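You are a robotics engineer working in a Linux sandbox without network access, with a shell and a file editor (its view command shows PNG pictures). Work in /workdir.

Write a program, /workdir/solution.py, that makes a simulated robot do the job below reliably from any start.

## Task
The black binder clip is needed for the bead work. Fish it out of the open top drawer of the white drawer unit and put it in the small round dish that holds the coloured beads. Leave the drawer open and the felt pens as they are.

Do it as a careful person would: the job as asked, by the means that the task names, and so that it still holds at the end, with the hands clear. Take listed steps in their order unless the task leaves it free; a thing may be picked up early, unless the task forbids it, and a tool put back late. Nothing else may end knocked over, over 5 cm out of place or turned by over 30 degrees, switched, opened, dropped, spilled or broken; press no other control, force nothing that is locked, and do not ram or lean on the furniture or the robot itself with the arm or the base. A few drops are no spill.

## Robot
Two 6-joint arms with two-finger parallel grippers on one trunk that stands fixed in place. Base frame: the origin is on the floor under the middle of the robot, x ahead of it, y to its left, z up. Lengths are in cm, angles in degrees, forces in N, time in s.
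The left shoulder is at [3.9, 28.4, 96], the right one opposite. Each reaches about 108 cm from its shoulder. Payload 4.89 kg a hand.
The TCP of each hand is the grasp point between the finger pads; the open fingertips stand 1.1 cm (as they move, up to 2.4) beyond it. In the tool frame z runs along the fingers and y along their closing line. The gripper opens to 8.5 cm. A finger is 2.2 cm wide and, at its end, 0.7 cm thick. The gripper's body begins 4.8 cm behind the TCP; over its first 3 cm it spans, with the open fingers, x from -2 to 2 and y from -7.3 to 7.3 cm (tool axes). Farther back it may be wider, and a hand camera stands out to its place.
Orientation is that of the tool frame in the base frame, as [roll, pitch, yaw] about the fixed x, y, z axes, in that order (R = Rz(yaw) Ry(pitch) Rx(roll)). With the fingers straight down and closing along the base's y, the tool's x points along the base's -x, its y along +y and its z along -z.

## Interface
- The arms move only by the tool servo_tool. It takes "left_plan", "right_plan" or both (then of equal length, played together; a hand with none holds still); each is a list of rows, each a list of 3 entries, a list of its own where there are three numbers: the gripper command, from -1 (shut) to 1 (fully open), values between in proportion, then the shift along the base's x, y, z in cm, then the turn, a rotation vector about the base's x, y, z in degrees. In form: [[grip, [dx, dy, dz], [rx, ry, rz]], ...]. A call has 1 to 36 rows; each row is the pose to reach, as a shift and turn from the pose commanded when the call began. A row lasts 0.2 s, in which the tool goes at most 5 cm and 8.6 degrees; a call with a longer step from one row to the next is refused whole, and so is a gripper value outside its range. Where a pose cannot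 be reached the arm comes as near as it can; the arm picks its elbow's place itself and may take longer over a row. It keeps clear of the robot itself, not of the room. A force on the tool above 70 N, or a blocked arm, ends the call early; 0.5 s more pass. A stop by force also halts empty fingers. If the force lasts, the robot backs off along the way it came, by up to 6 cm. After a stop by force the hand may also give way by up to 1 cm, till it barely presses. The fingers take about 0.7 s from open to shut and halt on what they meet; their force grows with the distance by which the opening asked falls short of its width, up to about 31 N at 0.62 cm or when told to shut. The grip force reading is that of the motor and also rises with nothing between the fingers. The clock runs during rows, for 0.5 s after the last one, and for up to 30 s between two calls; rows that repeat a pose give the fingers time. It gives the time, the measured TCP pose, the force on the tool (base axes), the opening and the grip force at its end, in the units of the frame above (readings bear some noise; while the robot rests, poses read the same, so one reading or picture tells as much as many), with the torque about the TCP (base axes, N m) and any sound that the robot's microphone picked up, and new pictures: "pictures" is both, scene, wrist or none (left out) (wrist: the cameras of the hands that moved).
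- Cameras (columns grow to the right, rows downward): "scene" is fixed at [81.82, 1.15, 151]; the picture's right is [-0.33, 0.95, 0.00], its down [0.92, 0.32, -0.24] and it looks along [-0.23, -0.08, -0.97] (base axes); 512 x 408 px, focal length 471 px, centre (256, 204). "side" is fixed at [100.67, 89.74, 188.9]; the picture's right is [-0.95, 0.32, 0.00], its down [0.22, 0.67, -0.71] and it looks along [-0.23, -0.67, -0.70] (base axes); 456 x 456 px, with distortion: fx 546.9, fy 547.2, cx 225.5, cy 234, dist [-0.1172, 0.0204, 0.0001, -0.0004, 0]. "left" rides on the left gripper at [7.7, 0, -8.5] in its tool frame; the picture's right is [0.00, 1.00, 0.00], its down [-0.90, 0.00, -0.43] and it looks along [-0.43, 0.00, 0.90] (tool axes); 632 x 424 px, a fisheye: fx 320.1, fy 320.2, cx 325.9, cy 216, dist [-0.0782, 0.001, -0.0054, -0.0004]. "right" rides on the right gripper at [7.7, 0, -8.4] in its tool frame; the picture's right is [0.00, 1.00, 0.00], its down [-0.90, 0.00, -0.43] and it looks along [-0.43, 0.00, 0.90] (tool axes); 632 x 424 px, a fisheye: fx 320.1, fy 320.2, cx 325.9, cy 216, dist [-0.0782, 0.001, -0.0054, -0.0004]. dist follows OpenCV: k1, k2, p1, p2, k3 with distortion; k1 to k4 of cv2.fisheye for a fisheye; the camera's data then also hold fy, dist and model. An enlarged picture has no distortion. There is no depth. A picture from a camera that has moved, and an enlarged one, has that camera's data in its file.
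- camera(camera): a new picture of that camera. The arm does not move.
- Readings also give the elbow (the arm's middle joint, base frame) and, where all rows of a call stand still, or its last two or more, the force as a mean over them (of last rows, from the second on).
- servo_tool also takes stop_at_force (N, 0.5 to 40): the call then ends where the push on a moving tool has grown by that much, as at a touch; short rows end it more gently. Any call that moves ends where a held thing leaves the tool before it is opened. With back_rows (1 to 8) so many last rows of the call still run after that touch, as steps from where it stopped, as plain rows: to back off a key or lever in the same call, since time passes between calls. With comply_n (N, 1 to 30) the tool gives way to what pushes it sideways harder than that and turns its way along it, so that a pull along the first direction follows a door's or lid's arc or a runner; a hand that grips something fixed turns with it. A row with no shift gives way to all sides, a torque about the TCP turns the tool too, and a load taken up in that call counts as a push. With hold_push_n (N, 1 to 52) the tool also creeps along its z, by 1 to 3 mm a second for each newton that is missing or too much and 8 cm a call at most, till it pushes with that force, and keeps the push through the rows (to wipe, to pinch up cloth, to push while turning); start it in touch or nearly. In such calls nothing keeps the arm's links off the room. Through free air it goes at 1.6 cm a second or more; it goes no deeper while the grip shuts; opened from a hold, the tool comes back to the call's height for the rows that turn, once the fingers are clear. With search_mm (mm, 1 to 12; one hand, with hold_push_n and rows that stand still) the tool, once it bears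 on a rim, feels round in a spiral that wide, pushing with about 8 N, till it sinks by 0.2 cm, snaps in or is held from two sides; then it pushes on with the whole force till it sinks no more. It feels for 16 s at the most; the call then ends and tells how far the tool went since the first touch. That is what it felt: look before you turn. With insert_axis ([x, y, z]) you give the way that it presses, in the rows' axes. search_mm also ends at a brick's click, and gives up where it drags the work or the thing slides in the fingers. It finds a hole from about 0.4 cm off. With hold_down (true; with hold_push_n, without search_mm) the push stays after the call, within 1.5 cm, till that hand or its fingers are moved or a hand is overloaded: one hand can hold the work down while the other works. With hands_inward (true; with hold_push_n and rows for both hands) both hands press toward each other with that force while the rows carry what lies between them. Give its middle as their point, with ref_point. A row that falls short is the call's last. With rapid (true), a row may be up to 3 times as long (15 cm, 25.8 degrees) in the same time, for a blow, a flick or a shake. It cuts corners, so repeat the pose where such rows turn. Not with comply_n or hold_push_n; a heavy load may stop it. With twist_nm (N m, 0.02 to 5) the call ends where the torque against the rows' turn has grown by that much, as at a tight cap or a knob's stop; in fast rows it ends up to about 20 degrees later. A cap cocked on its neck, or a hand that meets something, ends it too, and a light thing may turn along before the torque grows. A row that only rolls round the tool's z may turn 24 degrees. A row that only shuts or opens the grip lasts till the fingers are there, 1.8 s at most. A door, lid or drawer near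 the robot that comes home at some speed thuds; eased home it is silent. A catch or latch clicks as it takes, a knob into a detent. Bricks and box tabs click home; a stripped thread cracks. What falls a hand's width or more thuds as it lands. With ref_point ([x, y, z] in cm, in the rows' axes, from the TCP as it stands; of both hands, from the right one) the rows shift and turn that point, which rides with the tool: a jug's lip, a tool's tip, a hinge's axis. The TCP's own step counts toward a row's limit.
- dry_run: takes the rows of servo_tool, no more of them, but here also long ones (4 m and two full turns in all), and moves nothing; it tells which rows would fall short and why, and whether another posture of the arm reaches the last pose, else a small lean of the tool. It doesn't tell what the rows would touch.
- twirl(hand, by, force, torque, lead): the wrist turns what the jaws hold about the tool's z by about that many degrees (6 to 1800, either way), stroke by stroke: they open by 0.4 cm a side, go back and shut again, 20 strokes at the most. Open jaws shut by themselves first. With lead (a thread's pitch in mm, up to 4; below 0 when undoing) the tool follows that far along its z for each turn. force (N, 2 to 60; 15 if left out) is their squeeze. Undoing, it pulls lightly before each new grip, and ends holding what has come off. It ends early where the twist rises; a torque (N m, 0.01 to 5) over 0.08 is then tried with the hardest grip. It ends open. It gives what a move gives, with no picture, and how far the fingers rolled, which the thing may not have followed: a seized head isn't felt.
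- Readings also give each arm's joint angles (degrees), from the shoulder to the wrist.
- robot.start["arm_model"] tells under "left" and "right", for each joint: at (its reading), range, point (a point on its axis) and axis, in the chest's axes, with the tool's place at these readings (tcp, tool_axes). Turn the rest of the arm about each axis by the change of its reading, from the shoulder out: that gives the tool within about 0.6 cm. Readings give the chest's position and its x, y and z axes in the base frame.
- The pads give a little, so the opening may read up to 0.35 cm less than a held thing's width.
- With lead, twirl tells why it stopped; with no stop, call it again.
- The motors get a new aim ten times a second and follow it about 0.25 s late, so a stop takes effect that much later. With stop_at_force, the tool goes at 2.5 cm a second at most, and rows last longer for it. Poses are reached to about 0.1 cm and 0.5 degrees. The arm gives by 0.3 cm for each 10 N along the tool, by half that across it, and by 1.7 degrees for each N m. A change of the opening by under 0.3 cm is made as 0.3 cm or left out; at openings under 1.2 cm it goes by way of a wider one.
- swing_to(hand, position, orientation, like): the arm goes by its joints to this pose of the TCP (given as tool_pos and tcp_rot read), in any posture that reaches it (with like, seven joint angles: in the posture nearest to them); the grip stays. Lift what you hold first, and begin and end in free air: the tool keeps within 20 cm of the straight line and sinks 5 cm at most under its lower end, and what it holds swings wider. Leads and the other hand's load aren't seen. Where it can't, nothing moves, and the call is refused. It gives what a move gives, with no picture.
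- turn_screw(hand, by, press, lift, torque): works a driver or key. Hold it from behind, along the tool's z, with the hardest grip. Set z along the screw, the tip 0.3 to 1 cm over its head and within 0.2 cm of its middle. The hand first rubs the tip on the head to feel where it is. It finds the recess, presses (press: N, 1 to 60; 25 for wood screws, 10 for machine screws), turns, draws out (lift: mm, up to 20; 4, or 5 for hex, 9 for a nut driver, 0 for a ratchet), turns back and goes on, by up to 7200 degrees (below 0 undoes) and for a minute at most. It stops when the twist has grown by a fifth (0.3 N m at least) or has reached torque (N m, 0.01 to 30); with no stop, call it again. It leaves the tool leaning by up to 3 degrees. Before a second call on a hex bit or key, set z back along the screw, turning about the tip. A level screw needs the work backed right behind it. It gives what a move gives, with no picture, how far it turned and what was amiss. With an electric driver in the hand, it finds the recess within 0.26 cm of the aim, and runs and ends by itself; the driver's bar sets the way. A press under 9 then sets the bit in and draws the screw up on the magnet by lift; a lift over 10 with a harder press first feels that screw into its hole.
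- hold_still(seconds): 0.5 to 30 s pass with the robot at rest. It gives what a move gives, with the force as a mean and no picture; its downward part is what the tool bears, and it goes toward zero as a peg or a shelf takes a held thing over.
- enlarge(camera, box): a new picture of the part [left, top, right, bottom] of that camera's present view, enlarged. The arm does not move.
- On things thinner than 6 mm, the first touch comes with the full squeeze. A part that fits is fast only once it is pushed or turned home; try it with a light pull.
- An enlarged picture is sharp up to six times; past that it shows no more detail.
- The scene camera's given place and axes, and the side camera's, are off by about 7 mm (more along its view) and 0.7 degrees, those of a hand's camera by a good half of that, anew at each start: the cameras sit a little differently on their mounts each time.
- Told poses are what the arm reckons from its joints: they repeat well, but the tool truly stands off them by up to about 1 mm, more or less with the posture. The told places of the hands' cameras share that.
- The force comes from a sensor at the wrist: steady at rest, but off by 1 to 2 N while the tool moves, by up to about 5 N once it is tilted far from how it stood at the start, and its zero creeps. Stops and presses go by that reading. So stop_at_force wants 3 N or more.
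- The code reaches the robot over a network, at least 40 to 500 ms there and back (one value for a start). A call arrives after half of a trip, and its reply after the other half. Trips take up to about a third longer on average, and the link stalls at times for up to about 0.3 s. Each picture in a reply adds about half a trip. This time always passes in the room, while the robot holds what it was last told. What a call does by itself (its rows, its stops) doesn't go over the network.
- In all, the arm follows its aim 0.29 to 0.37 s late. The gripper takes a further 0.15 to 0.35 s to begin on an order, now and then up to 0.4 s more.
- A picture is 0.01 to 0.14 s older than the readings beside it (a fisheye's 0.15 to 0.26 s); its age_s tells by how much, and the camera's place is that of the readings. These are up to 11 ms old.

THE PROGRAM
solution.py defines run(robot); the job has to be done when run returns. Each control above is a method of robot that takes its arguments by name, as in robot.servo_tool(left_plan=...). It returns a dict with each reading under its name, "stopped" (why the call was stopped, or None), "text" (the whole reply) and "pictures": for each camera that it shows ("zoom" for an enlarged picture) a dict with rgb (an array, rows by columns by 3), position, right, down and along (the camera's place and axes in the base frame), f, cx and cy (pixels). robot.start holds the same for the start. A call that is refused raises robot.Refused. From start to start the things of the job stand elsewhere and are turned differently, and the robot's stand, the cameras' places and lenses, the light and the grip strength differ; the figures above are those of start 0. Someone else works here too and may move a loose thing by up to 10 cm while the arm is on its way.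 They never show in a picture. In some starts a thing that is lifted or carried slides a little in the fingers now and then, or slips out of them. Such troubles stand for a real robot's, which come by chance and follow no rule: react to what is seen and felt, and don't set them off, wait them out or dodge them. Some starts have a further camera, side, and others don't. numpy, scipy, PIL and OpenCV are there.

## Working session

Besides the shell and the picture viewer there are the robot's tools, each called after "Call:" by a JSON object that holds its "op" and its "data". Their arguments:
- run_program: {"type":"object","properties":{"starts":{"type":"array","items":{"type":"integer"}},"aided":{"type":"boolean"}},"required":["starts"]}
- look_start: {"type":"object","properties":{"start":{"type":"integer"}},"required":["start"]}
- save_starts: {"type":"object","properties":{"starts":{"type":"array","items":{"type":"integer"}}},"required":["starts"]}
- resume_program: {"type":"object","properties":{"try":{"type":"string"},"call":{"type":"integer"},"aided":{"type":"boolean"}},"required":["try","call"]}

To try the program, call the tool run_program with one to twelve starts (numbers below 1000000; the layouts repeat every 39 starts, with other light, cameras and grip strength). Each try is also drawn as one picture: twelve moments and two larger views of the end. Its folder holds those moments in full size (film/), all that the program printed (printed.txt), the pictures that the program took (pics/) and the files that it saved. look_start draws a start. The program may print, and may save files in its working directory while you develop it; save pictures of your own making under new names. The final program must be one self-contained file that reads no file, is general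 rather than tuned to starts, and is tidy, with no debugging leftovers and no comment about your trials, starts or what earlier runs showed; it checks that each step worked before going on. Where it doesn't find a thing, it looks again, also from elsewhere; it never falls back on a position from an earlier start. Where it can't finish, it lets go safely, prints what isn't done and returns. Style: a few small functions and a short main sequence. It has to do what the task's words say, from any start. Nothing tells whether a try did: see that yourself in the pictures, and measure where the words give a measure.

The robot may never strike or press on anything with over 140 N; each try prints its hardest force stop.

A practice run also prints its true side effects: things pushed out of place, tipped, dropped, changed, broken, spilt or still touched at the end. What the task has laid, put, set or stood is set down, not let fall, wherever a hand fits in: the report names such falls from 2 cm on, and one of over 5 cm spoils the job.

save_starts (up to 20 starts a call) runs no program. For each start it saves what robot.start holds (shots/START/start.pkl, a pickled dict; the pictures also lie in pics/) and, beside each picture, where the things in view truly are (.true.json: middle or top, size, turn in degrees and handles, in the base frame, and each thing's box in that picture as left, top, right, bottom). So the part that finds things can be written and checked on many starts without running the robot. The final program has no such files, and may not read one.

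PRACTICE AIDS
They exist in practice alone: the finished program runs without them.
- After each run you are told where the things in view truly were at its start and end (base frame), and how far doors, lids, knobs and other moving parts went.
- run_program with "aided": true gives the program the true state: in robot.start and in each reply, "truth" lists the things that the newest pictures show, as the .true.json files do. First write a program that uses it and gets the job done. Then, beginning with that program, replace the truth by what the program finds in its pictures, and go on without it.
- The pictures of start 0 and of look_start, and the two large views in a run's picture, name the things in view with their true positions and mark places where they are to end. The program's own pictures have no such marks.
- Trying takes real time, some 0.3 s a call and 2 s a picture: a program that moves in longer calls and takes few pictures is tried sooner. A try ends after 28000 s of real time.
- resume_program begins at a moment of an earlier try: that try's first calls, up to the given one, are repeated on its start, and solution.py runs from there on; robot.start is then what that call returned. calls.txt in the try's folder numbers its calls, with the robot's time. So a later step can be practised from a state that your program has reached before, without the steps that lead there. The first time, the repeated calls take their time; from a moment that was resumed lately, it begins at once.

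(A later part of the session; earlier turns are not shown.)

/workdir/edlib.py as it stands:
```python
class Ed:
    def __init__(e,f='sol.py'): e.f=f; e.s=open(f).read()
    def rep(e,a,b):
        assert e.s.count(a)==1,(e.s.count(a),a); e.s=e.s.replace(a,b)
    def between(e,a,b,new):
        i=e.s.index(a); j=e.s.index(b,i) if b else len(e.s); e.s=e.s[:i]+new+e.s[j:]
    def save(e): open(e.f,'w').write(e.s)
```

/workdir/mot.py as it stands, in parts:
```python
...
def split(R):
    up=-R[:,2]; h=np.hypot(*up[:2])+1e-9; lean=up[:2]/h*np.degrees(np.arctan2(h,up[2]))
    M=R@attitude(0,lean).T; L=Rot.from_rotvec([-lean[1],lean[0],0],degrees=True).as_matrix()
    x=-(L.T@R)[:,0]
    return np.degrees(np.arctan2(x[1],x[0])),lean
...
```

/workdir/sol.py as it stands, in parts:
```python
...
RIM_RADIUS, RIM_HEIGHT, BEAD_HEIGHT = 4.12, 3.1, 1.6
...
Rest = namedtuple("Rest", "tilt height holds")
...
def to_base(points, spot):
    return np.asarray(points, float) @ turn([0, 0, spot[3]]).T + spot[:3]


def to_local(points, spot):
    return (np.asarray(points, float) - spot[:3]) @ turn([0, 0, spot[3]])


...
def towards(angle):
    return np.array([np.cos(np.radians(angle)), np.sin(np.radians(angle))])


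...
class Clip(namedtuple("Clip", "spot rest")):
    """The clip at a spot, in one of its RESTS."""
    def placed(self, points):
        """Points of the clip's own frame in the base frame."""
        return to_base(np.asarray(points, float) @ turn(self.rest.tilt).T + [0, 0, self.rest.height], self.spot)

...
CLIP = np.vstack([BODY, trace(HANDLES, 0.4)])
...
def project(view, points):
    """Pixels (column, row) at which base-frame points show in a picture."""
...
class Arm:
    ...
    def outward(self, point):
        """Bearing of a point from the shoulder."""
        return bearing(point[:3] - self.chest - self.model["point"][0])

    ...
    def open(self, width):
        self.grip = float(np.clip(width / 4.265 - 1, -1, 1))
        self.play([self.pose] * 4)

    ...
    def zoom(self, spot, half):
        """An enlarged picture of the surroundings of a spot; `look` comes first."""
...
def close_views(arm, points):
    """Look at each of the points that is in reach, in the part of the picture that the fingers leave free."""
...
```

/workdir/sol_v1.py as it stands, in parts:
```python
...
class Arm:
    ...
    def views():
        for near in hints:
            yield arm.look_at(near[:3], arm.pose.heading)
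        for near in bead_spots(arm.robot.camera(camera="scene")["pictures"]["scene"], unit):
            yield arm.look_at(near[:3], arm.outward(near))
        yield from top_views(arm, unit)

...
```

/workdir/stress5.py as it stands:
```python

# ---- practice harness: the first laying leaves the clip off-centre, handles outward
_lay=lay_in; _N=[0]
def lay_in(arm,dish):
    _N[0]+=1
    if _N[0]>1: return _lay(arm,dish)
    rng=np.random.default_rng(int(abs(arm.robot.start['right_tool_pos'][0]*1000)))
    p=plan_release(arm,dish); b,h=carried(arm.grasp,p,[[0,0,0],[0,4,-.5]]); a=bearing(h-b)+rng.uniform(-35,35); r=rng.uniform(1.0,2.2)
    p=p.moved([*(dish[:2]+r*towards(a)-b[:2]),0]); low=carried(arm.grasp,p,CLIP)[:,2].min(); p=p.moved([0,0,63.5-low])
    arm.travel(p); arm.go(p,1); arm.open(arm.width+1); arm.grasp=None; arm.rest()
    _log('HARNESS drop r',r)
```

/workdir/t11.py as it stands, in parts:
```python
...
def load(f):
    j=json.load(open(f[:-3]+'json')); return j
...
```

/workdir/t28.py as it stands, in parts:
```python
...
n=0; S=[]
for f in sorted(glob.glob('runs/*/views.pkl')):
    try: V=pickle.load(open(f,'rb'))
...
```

Call:
{"op": "run_program", "data": {"starts": [0,1,5,9,12,14,20,30], "aided": true}}

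```text
start 0: the program ran to its end; ended at 68 s after 51 calls; force stops 0; side effects: bead tipped; picture: runs/029_start0/film.png
truly, at the start (base frame, cm): binder clip middle [65.2, -8.3, 49.9], turned 129.0 degrees; bead dish top [90.9, -9.4, 60.4], turned -84.0 degrees; eraser middle [90.0, 44.0, 75.6], turned -60.0 degrees; purple felt pen middle [63.8, 10.3, 49.5], turned -168.0 degrees; orange felt pen middle [60.8, 10.3, 49.5], turned -168.0 degrees; teal felt pen middle [66.8, 10.3, 49.5], turned -168.0 degrees; pink felt pen middle [57.8, 10.3, 49.5], turned -168.0 degrees; brown felt pen middle [69.8, 10.3, 49.5], turned -168.0 degrees; top drawer unit drawer middle [70.8, 5.0, 50.3], slid to 30.0 (shut 0.0, open 45.5); purple felt pen cap middle [63.9, 5.5, 49.5], turned -170.0 degrees; orange felt pen cap middle [60.9, 5.5, 49.5], turned -170.0 degrees; teal felt pen cap middle [66.9, 5.5, 49.5], turned -170.0 degrees; pink felt pen cap middle [57.9, 5.5, 49.5], turned -170.0 degrees
truly, at the end (base frame, cm): binder clip middle [91.8, -10.7, 62.6], turned -120.0 degrees; bead dish top [90.9, -9.4, 60.4], turned -84.0 degrees; wooden bead middle [91.9, -10.9, 61.0], turned -136.0 degrees; bead dish middle [90.9, -9.4, 61.6], turned -84.0 degrees; wooden bead middle [92.6, -9.6, 61.0], turned -85.0 degrees; wooden bead middle [88.7, -9.4, 61.0], turned 24.0 degrees; wooden bead middle [91.8, -7.9, 61.0], turned -85.0 degrees; wooden bead middle [90.3, -7.3, 61.2], turned 179.0 degrees; cover of the winter sticker book middle [98.0, 14.0, 61.0], turned to -0.0 degrees (shut 0.0, open 183.0); winter sticker book middle [98.0, 14.0, 60.5], turned -86.0 degrees; brown washi tape middle [124.0, -4.0, 60.7], turned -31.0 degrees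; white washi tape middle [122.0, 3.0, 60.7], turned -50.0 degrees; top drawer unit drawer middle [70.8, 5.0, 50.3], slid to 30.0 (shut 0.0, open 45.5); brown felt pen cap middle [69.9, 5.5, 49.5], turned -170.0 degrees; scrap of backing paper middle [76.0, 72.0, 75.1], its own corners [[74.4, 74.5, 75.2], [73.1, 72.7, 75.2], [77.6, 69.5, 75.3], [78.9, 71.3, 75.3]], 100% lying open; teal felt pen cap middle [66.9, 5.5, 49.5], turned -170.0 degrees
truly, parts that move: top drawer unit drawer slides from 0 (shut) to 455 (open) mm: 300 at the start, 300 to 300 on the way, 300 at the end; cover of the winter sticker book turns from 0 (shut) to 183 (open) degrees: -0 at the start, -0 to -0 on the way, -0 at the end

start 1: the program ran to its end; ended at 80 s after 51 calls; force stops 0; side effects: none; picture: runs/029_start1/film.png
truly, at the start (base frame, cm): binder clip middle [76.2, 3.0, 49.9], turned 165.0 degrees; bead dish top [100.5, -12.6, 60.4], turned -3.0 degrees; eraser middle [90.0, 44.0, 75.6], turned -60.0 degrees; orange felt pen middle [60.8, 10.3, 49.5], turned -168.0 degrees; pink felt pen middle [57.8, 10.3, 49.5], turned -168.0 degrees; purple felt pen middle [63.8, 10.3, 49.5], turned -168.0 degrees; teal felt pen middle [66.8, 10.3, 49.5], turned -168.0 degrees; brown felt pen middle [69.8, 10.3, 49.5], turned -168.0 degrees
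truly, at the end (base frame, cm): binder clip middle [100.9, -10.7, 62.7], turned 9.0 degrees; bead dish top [100.5, -12.6, 60.4], turned -3.0 degrees; wooden bead middle [99.2, -14.3, 61.0], turned -57.0 degrees; wooden bead middle [100.7, -14.4, 61.0], turned -2.0 degrees; bead dish middle [100.5, -12.6, 61.6], turned -3.0 degrees; wooden bead middle [98.8, -12.7, 61.0], turned -17.0 degrees; wooden bead middle [101.9, -13.5, 61.0], turned -33.0 degrees; wooden bead middle [100.8, -10.5, 61.0], turned -19.0 degrees; brown washi tape middle [124.0, -4.0, 60.7], turned -31.0 degrees; white washi tape middle [122.0, 3.0, 60.7], turned -50.0 degrees; cover of the winter sticker book middle [98.0, 14.0, 61.0], turned to -0.0 degrees (shut 0.0, open 183.0); winter sticker book middle [98.0, 14.0, 60.5], turned -86.0 degrees; scrap of backing paper middle [76.0, 72.0, 75.1], its own corners [[74.4, 74.5, 75.2], [73.1, 72.7, 75.2], [77.6, 69.5, 75.3], [78.9, 71.3, 75.3]], 100% lying open; orange washi tape middle [124.0, 10.0, 60.7], turned -43.0 degrees; scrap of backing paper middle [73.5, 76.5, 75.1], its own corners [[71.5, 78.1, 75.2], [72.4, 74.2, 75.2], [75.5, 74.9, 75.1], [74.7, 78.8, 75.1]], 100% lying open
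truly, parts that move: top drawer unit drawer slides from 0 (shut) to 455 (open) mm: 300 at the start, 300 to 300 on the way, 300 at the end; cover of the winter sticker book turns from 0 (shut) to 183 (open) degrees: -0 at the start, -0 to -0 on the way, -0 at the end; middle drawer unit drawer slides from 0 (shut) to 455 (open) mm: 0 at the start, 0 to 0 on the way, 0 at the end; pedal bin lid turns from 0 (shut) to 94 (open) degrees: -0 at the start, -0 to -0 on the way, -0 at the end

start 5: the program ran to its end; ended at 64 s after 50 calls; force stops 0; side effects: none; picture: runs/029_start5/film.png
truly, at the start (base frame, cm): binder clip middle [77.3, -8.3, 49.9], turned -143.0 degrees; bead dish top [94.5, -8.2, 60.4], turned 153.0 degrees; orange felt pen middle [65.8, 10.3, 49.5], turned -168.0 degrees; purple felt pen middle [68.8, 10.3, 49.5], turned -168.0 degrees; pink felt pen middle [62.8, 10.3, 49.5], turned -168.0 degrees; teal felt pen middle [71.8, 10.3, 49.5], turned -168.0 degrees; brown felt pen middle [74.8, 10.3, 49.5], turned -168.0 degrees; orange felt pen cap middle [65.9, 5.5, 49.5], turned -170.0 degrees; purple felt pen cap middle [68.9, 5.5, 49.5], turned -170.0 degrees; pink felt pen cap middle [62.9, 5.5, 49.5], turned -170.0 degrees; teal felt pen cap middle [71.9, 5.5, 49.5], turned -170.0 degrees; eraser middle [95.0, 44.0, 75.6], turned -60.0 degrees; top drawer unit drawer middle [75.8, 5.0, 50.3], slid to 30.0 (shut 0.0, open 45.5); brown felt pen cap middle [74.9, 5.5, 49.5], turned -170.0 degrees; cover of the winter sticker book middle [103.0, 14.0, 61.0], turned to -0.0 degrees (shut 0.0, open 183.0); winter sticker book middle [103.0, 14.0, 60.5], turned -86.0 degrees
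truly, at the end (base frame, cm): binder clip middle [95.8, -8.7, 62.5], turned -125.0 degrees; bead dish top [94.5, -8.2, 60.4], turned 153.0 degrees; wooden bead middle [95.3, -9.6, 61.0], turned 155.0 degrees; bead dish middle [94.5, -8.2, 61.6], turned 153.0 degrees; wooden bead middle [96.4, -8.2, 61.0], turned 155.0 degrees; wooden bead middle [92.8, -9.5, 61.0], turned 160.0 degrees; wooden bead middle [92.6, -7.2, 61.0], turned 158.0 degrees; wooden bead middle [93.8, -6.3, 61.0], turned 130.0 degrees; cover of the winter sticker book middle [103.0, 14.0, 61.0], turned to -0.0 degrees (shut 0.0, open 183.0); winter sticker book middle [103.0, 14.0, 60.5], turned -86.0 degrees; brown washi tape middle [129.0, -4.0, 60.7], turned -31.0 degrees; white washi tape middle [127.0, 3.0, 60.7], turned -50.0 degrees; top drawer unit drawer middle [75.8, 5.0, 50.3], slid to 29.99 (shut 0.0, open 45.5); scrap of backing paper middle [81.0, 72.0, 75.1], its own corners [[79.4, 74.5, 75.2], [78.1, 72.7, 75.2], [82.6, 69.5, 75.3], [83.9, 71.3, 75.3]], 100% lying open; brown felt pen cap middle [74.9, 5.5, 49.5], turned -170.0 degrees; teal felt pen cap middle [71.9, 5.5, 49.5], turned -170.0 degrees
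truly, parts that move: top drawer unit drawer slides from 0 (shut) to 455 (open) mm: 300 at the start, 299.9 to 300 on the way, 299.9 at the end; cover of the winter sticker book turns from 0 (shut) to 183 (open) degrees: -0 at the start, -0 to -0 on the way, -0 at the end

start 9: the program ran to its end; ended at 69 s after 50 calls; force stops 0; side effects: none; picture: runs/029_start9/film.png
truly, at the start (base frame, cm): binder clip middle [68.9, -9.5, 49.9], turned -158.0 degrees; bead dish top [80.9, -12.7, 60.4], turned 28.0 degrees; eraser middle [85.0, 39.0, 75.6], turned -60.0 degrees; wooden bead middle [80.2, -14.1, 61.0], turned 28.0 degrees; wooden bead middle [82.0, -13.8, 61.0], turned 28.0 degrees; wooden bead middle [79.4, -12.5, 61.0], turned 28.0 degrees; bead dish middle [80.9, -12.7, 61.6], turned 28.0 degrees; wooden bead middle [82.3, -12.0, 61.0], turned 28.0 degrees; wooden bead middle [80.6, -11.2, 61.0], turned 28.0 degrees; orange felt pen middle [55.8, 5.3, 49.5], turned -168.0 degrees; purple felt pen middle [58.8, 5.3, 49.5], turned -168.0 degrees
truly, at the end (base frame, cm): binder clip middle [82.3, -14.1, 63.1], turned -105.0 degrees; bead dish top [80.9, -12.7, 60.4], turned 28.0 degrees; wooden bead middle [83.0, -13.1, 61.0], turned 38.0 degrees; bead dish middle [80.9, -12.7, 61.6], turned 28.0 degrees; wooden bead middle [82.3, -11.7, 61.0], turned 34.0 degrees; wooden bead middle [79.8, -12.9, 61.0], turned 26.0 degrees; wooden bead middle [80.6, -11.2, 61.0], turned 28.0 degrees; wooden bead middle [78.9, -11.8, 61.0], turned 32.0 degrees; cover of the winter sticker book middle [93.0, 9.0, 61.0], turned to -0.0 degrees (shut 0.0, open 183.0); winter sticker book middle [93.0, 9.0, 60.5], turned -86.0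 degrees; top drawer unit drawer middle [65.8, 0.0, 50.3], slid to 30.0 (shut 0.0, open 45.5); brown washi tape middle [119.0, -9.0, 60.7], turned -31.0 degrees; white washi tape middle [117.0, -2.0, 60.7], turned -50.0 degrees; brown felt pen cap middle [64.9, 0.5, 49.5], turned -170.0 degrees; teal felt pen cap middle [61.9, 0.5, 49.5], turned -170.0 degrees; scrap of backing paper middle [71.0, 67.0, 75.1], its own corners [[69.4, 69.5, 75.2], [68.1, 67.7, 75.2], [72.6, 64.5, 75.3], [73.9, 66.3, 75.3]], 100% lying open
truly, parts that move: top drawer unit drawer slides from 0 (shut) to 455 (open) mm: 300 at the start, 300 to 300 on the way, 300 at the end; cover of the winter sticker book turns from 0 (shut) to 183 (open) degrees: -0 at the start, -0 to -0 on the way, -0 at the end

start 12: the program ran to its end; ended at 72 s after 50 calls; force stops 0; side effects: bead tipped; picture: runs/029_start12/film.png
truly, at the start (base frame, cm): binder clip middle [74.4, 10.7, 49.9], turned -156.0 degrees; bead dish top [87.9, -7.4, 60.4], turned -65.0 degrees; eraser middle [90.0, 44.0, 75.6], turned -60.0 degrees; planner cover middle [95.0, 58.4, 76.6], turned to -0.0 degrees (shut 0.0, open 178.0); sticky notes middle [101.0, 43.0, 75.5], turned -82.0 degrees; disc-bound planner middle [95.0, 59.3, 76.0], turned -90.0 degrees; scrap of backing paper middle [76.0, 72.0, 75.1], its own corners [[74.4, 74.5, 75.2], [73.1, 72.7, 75.2], [77.6, 69.5, 75.3], [78.9, 71.3, 75.3]], 100% lying open; scrap of backing paper middle [73.5, 76.5, 75.1], its own corners [[71.5, 78.1, 75.2], [72.4, 74.2, 75.2], [75.5, 74.9, 75.1], [74.7, 78.8, 75.1]], 100% lying open
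truly, at the end (base frame, cm): binder clip middle [88.8, -9.1, 62.7], turned -159.0 degrees; bead dish top [87.9, -7.4, 60.4], turned -65.0 degrees; wooden bead middle [89.3, -9.1, 61.0], turned -69.0 degrees; bead dish middle [87.9, -7.4, 61.6], turned -65.0 degrees; wooden bead middle [85.9, -8.5, 61.2], turned -69.0 degrees; wooden bead middle [89.1, -5.7, 61.0], turned -88.0 degrees; wooden bead middle [86.6, -6.5, 61.0], turned -69.0 degrees; wooden bead middle [87.6, -5.4, 61.0], turned -45.0 degrees; cover of the winter sticker book middle [98.0, 14.0, 61.0], turned to -0.0 degrees (shut 0.0, open 183.0); winter sticker book middle [98.0, 14.0, 60.5], turned -86.0 degrees; brown washi tape middle [124.0, -4.0, 60.7], turned -31.0 degrees; white washi tape middle [122.0, 3.0, 60.7], turned -50.0 degrees; top drawer unit drawer middle [70.8, 5.0, 50.3], slid to 30.0 (shut 0.0, open 45.5); brown felt pen cap middle [69.9, 5.5, 49.5], turned -170.0 degrees; scrap of backing paper middle [76.0, 72.0, 75.1], its own corners [[74.4, 74.5, 75.2], [73.1, 72.7, 75.2], [77.6, 69.5, 75.3], [78.9, 71.3, 75.3]], 100% lying open; teal felt pen cap middle [66.9, 5.5, 49.5], turned -170.0 degrees
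truly, parts that move: planner cover turns from 0 (shut) to 178 (open) degrees: -0 at the start, -0 to -0 on the way, -0 at the end; top drawer unit drawer slides from 0 (shut) to 455 (open) mm: 300 at the start, 300 to 300 on the way, 300 at the end; cover of the winter sticker book turns from 0 (shut) to 183 (open) degrees: -0 at the start, -0 to -0 on the way, -0 at the end

start 14: the program ran to its end; ended at 66 s after 50 calls; force stops 0; side effects: none; picture: runs/029_start14/film.png
truly, at the start (base frame, cm): binder clip middle [63.7, -9.2, 49.9], turned 76.0 degrees; bead dish top [87.0, -0.4, 60.4], turned 145.0 degrees; eraser middle [90.0, 44.0, 75.6], turned -60.0 degrees; orange felt pen middle [60.8, 10.3, 49.5], turned -168.0 degrees; pink felt pen middle [57.8, 10.3, 49.5], turned -168.0 degrees; purple felt pen middle [63.8, 10.3, 49.5], turned -168.0 degrees; teal felt pen middle [66.8, 10.3, 49.5], turned -168.0 degrees; brown felt pen middle [69.8, 10.3, 49.5], turned -168.0 degrees; orange felt pen cap middle [60.9, 5.5, 49.5], turned -170.0 degrees; pink felt pen cap middle [57.9, 5.5, 49.5], turned -170.0 degrees; purple felt pen cap middle [63.9, 5.5, 49.5], turned -170.0 degrees; teal felt pen cap middle [66.9, 5.5, 49.5], turned -170.0 degrees; top drawer unit drawer middle [70.8, 5.0, 50.3], slid to 30.0 (shut 0.0, open 45.5); brown felt pen cap middle [69.9, 5.5, 49.5], turned -170.0 degrees; wooden bead middle [85.7, 0.5, 61.0], turned 145.0 degrees; wooden bead middle [85.8, -1.4, 61.0], turned 145.0 degrees
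truly, at the end (base frame, cm): binder clip middle [85.4, -0.4, 62.6], turned 127.0 degrees; bead dish top [87.0, -0.4, 60.4], turned 145.0 degrees; wooden bead middle [87.5, -1.9, 61.0], turned 145.0 degrees; wooden bead middle [85.7, -1.5, 61.0], turned 149.0 degrees; bead dish middle [87.0, -0.4, 61.6], turned 145.0 degrees; wooden bead middle [89.0, -0.6, 61.0], turned 149.0 degrees; wooden bead middle [85.0, -0.1, 61.0], turned 150.0 degrees; wooden bead middle [88.1, 1.4, 61.0], turned 142.0 degrees; cover of the winter sticker book middle [98.0, 14.0, 61.0], turned to -0.0 degrees (shut 0.0, open 183.0); winter sticker book middle [98.0, 14.0, 60.5], turned -86.0 degrees; top drawer unit drawer middle [70.8, 5.0, 50.3], slid to 30.0 (shut 0.0, open 45.5); brown felt pen cap middle [69.9, 5.5, 49.5], turned -170.0 degrees; teal felt pen cap middle [66.9, 5.5, 49.5], turned -170.0 degrees; brown felt pen middle [69.8, 10.3, 49.5], turned -168.0 degrees; purple felt pen cap middle [63.9, 5.5, 49.5], turned -170.0 degrees; white washi tape middle [122.0, 3.0, 60.7], turned -50.0 degrees
truly, parts that move: top drawer unit drawer slides from 0 (shut) to 455 (open) mm: 300 at the start, 300 to 300 on the way, 300 at the end; cover of the winter sticker book turns from 0 (shut) to 183 (open) degrees: -0 at the start, -0 to -0 on the way, -0 at the end

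start 20: the program ran to its end; ended at 65 s after 50 calls; force stops 0; side effects: none; picture: runs/029_start20/film.png
truly, at the start (base frame, cm): binder clip middle [68.0, -6.0, 49.9], turned 103.0 degrees; bead dish top [81.6, -2.5, 60.4], turned 120.0 degrees; eraser middle [85.0, 44.0, 75.6], turned -60.0 degrees; sticky notes middle [96.0, 43.0, 75.5], turned -82.0 degrees; cover of the winter sticker book middle [93.0, 14.0, 61.0], turned to -0.0 degrees (shut 0.0, open 183.0); winter sticker book middle [93.0, 14.0, 60.5], turned -86.0 degrees; planner cover middle [90.0, 58.4, 76.6], turned to -0.0 degrees (shut 0.0, open 178.0); disc-bound planner middle [90.0, 59.3, 76.0], turned -90.0 degrees; wooden bead middle [80.8, -1.2, 61.0], turned 120.0 degrees; brown felt pen middle [64.8, 10.3, 49.5], turned -168.0 degrees; wooden bead middle [82.6, -1.3, 61.0], turned 120.0 degrees; teal felt pen middle [61.8, 10.3, 49.5], turned -168.0 degrees; wooden bead middle [80.1, -2.8, 61.0], turned 120.0 degrees; bead dish middle [81.6, -2.5, 61.6], turned 120.0 degrees; purple felt pen middle [58.8, 10.3, 49.5], turned -168.0 degrees; wooden bead middle [83.0, -3.1, 61.0], turned 120.0 degrees
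truly, at the end (base frame, cm): binder clip middle [80.0, -1.7, 62.6], turned 39.0 degrees; bead dish top [81.6, -2.5, 60.4], turned 120.0 degrees; wooden bead middle [82.7, -3.3, 61.1], turned 124.0 degrees; wooden bead middle [82.0, -4.5, 61.0], turned 127.0 degrees; bead dish middle [81.6, -2.5, 61.6], turned 120.0 degrees; wooden bead middle [82.7, -1.3, 61.0], turned 119.0 degrees; wooden bead middle [80.9, -0.7, 61.0], turned 127.0 degrees; wooden bead middle [79.5, -2.0, 61.0], turned 105.0 degrees; cover of the winter sticker book middle [93.0, 14.0, 61.0], turned to -0.0 degrees (shut 0.0, open 183.0); winter sticker book middle [93.0, 14.0, 60.5], turned -86.0 degrees; top drawer unit drawer middle [65.8, 5.0, 50.3], slid to 30.0 (shut 0.0, open 45.5); white washi tape middle [117.0, 3.0, 60.7], turned -50.0 degrees; brown washi tape middle [119.0, -4.0, 60.7], turned -31.0 degrees; brown felt pen cap middle [64.9, 5.5, 49.5], turned -170.0 degrees; teal felt pen cap middle [61.9, 5.5, 49.5], turned -170.0 degrees; brown felt pen middle [64.8, 10.3, 49.5], turned -168.0 degrees
truly, parts that move: cover of the winter sticker book turns from 0 (shut) to 183 (open) degrees: -0 at the start, -0 to -0 on the way, -0 at the end; planner cover turns from 0 (shut) to 178 (open) degrees: -0 at the start, -0 to -0 on the way, -0 at the end; top drawer unit drawer slides from 0 (shut) to 455 (open) mm: 300 at the start, 300 to 300 on the way, 300 at the end

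start 30: the program ran to its end; ended at 62 s after 50 calls; force stops 0; side effects: none; picture: runs/029_start30/film.png
truly, at the start (base frame, cm): binder clip middle [77.3, 8.0, 49.9], turned -124.0 degrees; bead dish top [88.8, -1.9, 60.4], turned 28.0 degrees; pink felt pen middle [57.8, 10.3, 49.5], turned -168.0 degrees; orange felt pen middle [60.8, 10.3, 49.5], turned -168.0 degrees; purple felt pen middle [63.8, 10.3, 49.5], turned -168.0 degrees; teal felt pen middle [66.8, 10.3, 49.5], turned -168.0 degrees; brown felt pen middle [69.8, 10.3, 49.5], turned -168.0 degrees; pink felt pen cap middle [57.9, 5.5, 49.5], turned -170.0 degrees; orange felt pen cap middle [60.9, 5.5, 49.5], turned -170.0 degrees; purple felt pen cap middle [63.9, 5.5, 49.5], turned -170.0 degrees; teal felt pen cap middle [66.9, 5.5, 49.5], turned -170.0 degrees; top drawer unit drawer middle [70.8, 5.0, 50.3], slid to 30.0 (shut 0.0, open 45.5); eraser middle [90.0, 44.0, 75.6], turned -60.0 degrees; brown felt pen cap middle [69.9, 5.5, 49.5], turned -170.0 degrees; wooden bead middle [87.3, -1.7, 61.0], turned 28.0 degrees; wooden bead middle [88.5, -0.4, 61.0], turned 28.0 degrees
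truly, at the end (base frame, cm): binder clip middle [89.3, -1.8, 63.5], turned 151.0 degrees; bead dish top [88.8, -1.9, 60.4], turned 28.0 degrees; wooden bead middle [89.7, -3.4, 61.0], turned 19.0 degrees; wooden bead middle [87.9, -3.6, 61.0], turned 26.0 degrees; bead dish middle [88.8, -1.9, 61.6], turned 28.0 degrees; wooden bead middle [90.8, -0.9, 61.0], turned 30.0 degrees; wooden bead middle [86.8, -1.1, 61.0], turned 25.0 degrees; wooden bead middle [88.1, 0.1, 61.0], turned 30.0 degrees; cover of the winter sticker book middle [98.0, 14.0, 61.0], turned to -0.0 degrees (shut 0.0, open 183.0); winter sticker book middle [98.0, 14.0, 60.5], turned -86.0 degrees; top drawer unit drawer middle [70.8, 5.0, 50.3], slid to 30.0 (shut 0.0, open 45.5); brown felt pen cap middle [69.9, 5.5, 49.5], turned -170.0 degrees; white washi tape middle [122.0, 3.0, 60.7], turned -50.0 degrees; brown washi tape middle [124.0, -4.0, 60.7], turned -31.0 degrees; teal felt pen cap middle [66.9, 5.5, 49.5], turned -170.0 degrees; brown felt pen middle [69.8, 10.3, 49.5], turned -168.0 degrees
truly, parts that move: top drawer unit drawer slides from 0 (shut) to 455 (open) mm: 300 at the start, 300 to 300 on the way, 300 at the end; cover of the winter sticker book turns from 0 (shut) to 183 (open) degrees: -0 at the start, -0 to -0 on the way, -0 at the end
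```

```bash
cd /workdir; for s in 0 1 5 9 12 14 20 30; do echo -n "$s: "; grep "^LEAN\|^PRINT\|^clip_in" runs/029_start$s/dbg.txt | tr '\n' ' ' | cut -c1-260; echo; done
cat > t29.py <<'EOF'
import pickle,sys,glob,numpy as np,cv2
from sol import *
ims=[]
for f in sorted(glob.glob(sys.argv[1]+'*/views.pkl')):
    for it in pickle.load(open(f,'rb')):
        if it[0]=='lean':
            _,vs,dish,r,T=it; clip=Clip(r[1][0],Rest(*r[1][1])); v=dict(vs[0],rgb=vs[0]['rgb'].astype(np.float32))
            im=np.nan_to_num(v['rgb']).astype(np.uint8).copy()
            for p in project(v,clip.placed(CLIP)): cv2.circle(im,tuple(int(x) for x in p),1,(0,255,255),-1)
            im=cv2.resize(im,(400,400)); oh=np.hypot(*to_local(clip.placed(CLIP),dish)[:,:2].T).max()-RIM_RADIUS
            cv2.putText(im,'%s %.2f oh %.1f'%(f.split('/')[1][9:],r[0],oh),(5,20),0,.7,(255,255,0),2); ims.append(im)
ims+=[ims[0]*0]*(-len(ims)%4)
cv2.imwrite('m.png',np.vstack([np.hstack(ims[i:i+4]) for i in range(0,len(ims),4)])[...,::-1])
EOF
rm -f m.png; python t29.py runs/029
```

```text
0: clip_in_dish True 8.47 6.2s LEAN 0.39 tilt [30.0, 0.0, 0.0] yaw 59.0 mid [-1.14, 0.27, 2.37] | true [1.11, -1.2, 2.6] -120.0 34 

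1: clip_in_dish True 13.29 8.2s LEAN 0.33 tilt [0.0, 25.0, 0.0] yaw -87.0 mid [0.28, 0.95, 2.05] | true [0.16, 1.87, 2.7] 9.0 37 

5: clip_in_dish True 12.92 4.0s LEAN 0.55 tilt [15.0, 0.0, 0.0] yaw -121.0 mid [1.52, -0.51, 2.68] | true [1.18, -0.5, 2.5] -125.0 33 

9: clip_in_dish True 9.28 5.7s LEAN 0.52 tilt [60.0, 0.0, 0.0] yaw -105.0 mid [1.48, -1.31, 3.19] | true [1.32, -1.33, 3.1] -105.0 58 

12: clip_in_dish True 9.55 4.0s LEAN 0.55 tilt [15.0, 25.0, 3.0] yaw -156.0 mid [0.59, -1.76, 3.51] | true [0.91, -1.76, 2.7] -159.0 38 

14: clip_in_dish True 11.08 4.7s LEAN 0.48 tilt [30.0, 0.0, 0.0] yaw 130.0 mid [-1.49, 0.08, 2.77] | true [-1.48, -0.0, 2.6] 127.0 34 

20: clip_in_dish True 7.19 5.1s LEAN 0.56 tilt [15.0, 25.0, 3.0] yaw 33.0 mid [-1.52, 0.7, 3.68] | true [-1.51, 0.81, 2.6] 39.0 36 

30: clip_in_dish True 11.15 4.2s LEAN 0.36 tilt [15.0, 0.0, 0.0] yaw -145.0 mid [-0.73, 0.34, 1.51] | true [0.25, 0.14, 3.5] 151.0 89 
```

View /workdir/m.png

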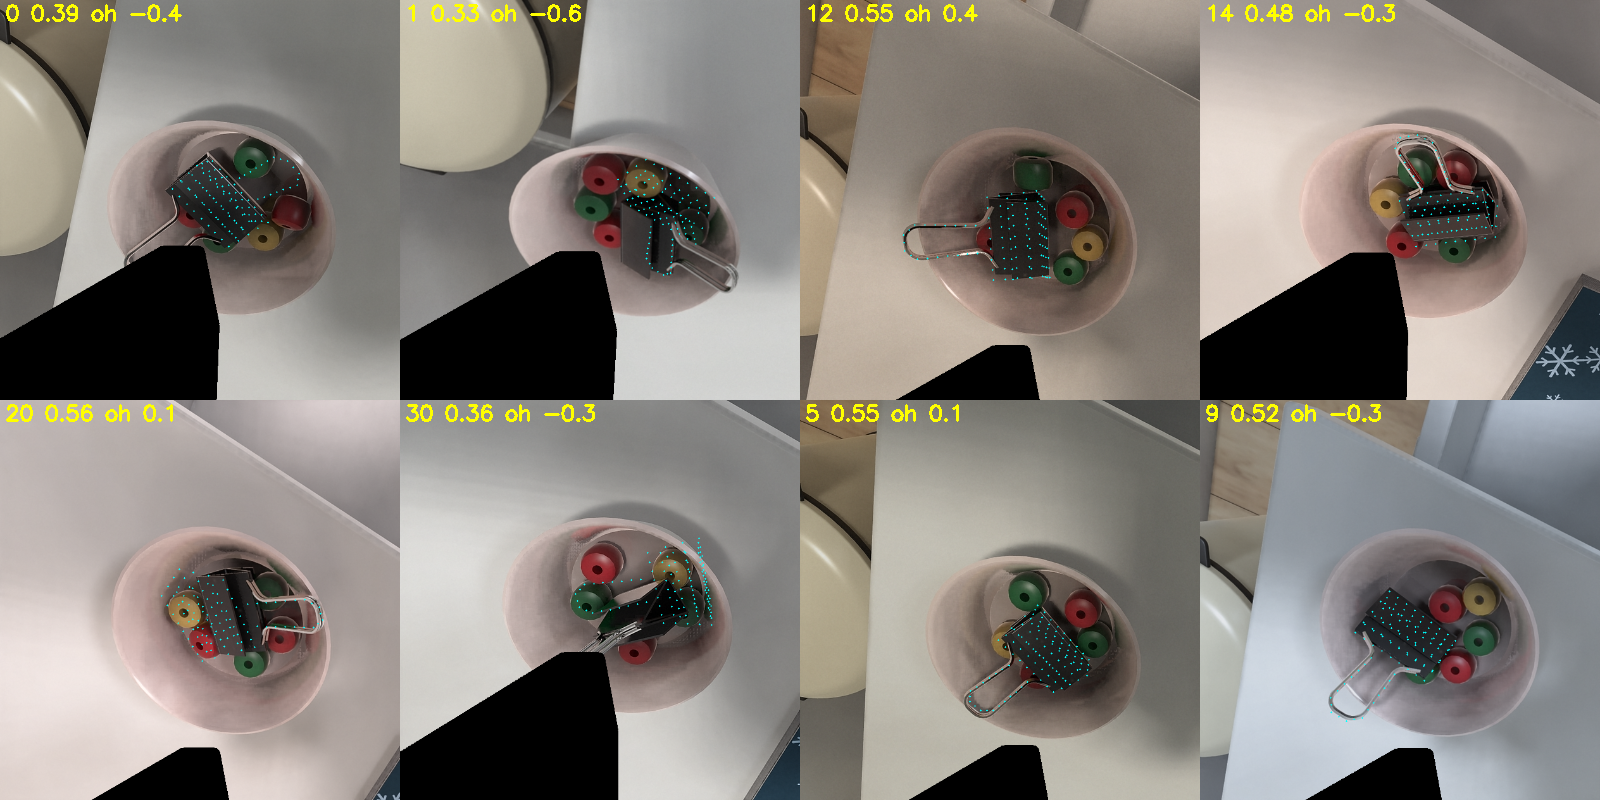

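```bash
cd /workdir; cat > ed.py <<'EOF'
from edlib import Ed
e=Ed()
e.rep('''    across = 6 * np.r_[towards(arm.outward(dish) + 90), 0]
    views = [arm.zoom(dish, 7) for _ in close_views(arm, [dish[:3] + across, dish[:3] - across])]
''','''    aims = to_base([(3, 6, 0), (3, -6, 0)], np.r_[dish[:3], arm.outward(dish)])
    views = [arm.zoom(dish, 7) for _ in close_views(arm, aims)]
''')
e.save()
EOF
python ed.py
sed -i 's/r=rng.uniform(1.0,2.2)/r=rng.uniform(2.2,3.2)/; s/63.5-low/63.25-low/' stress5.py
cat sol.py dbg.py stress5.py > solution.py
```

```text
(no output)
```

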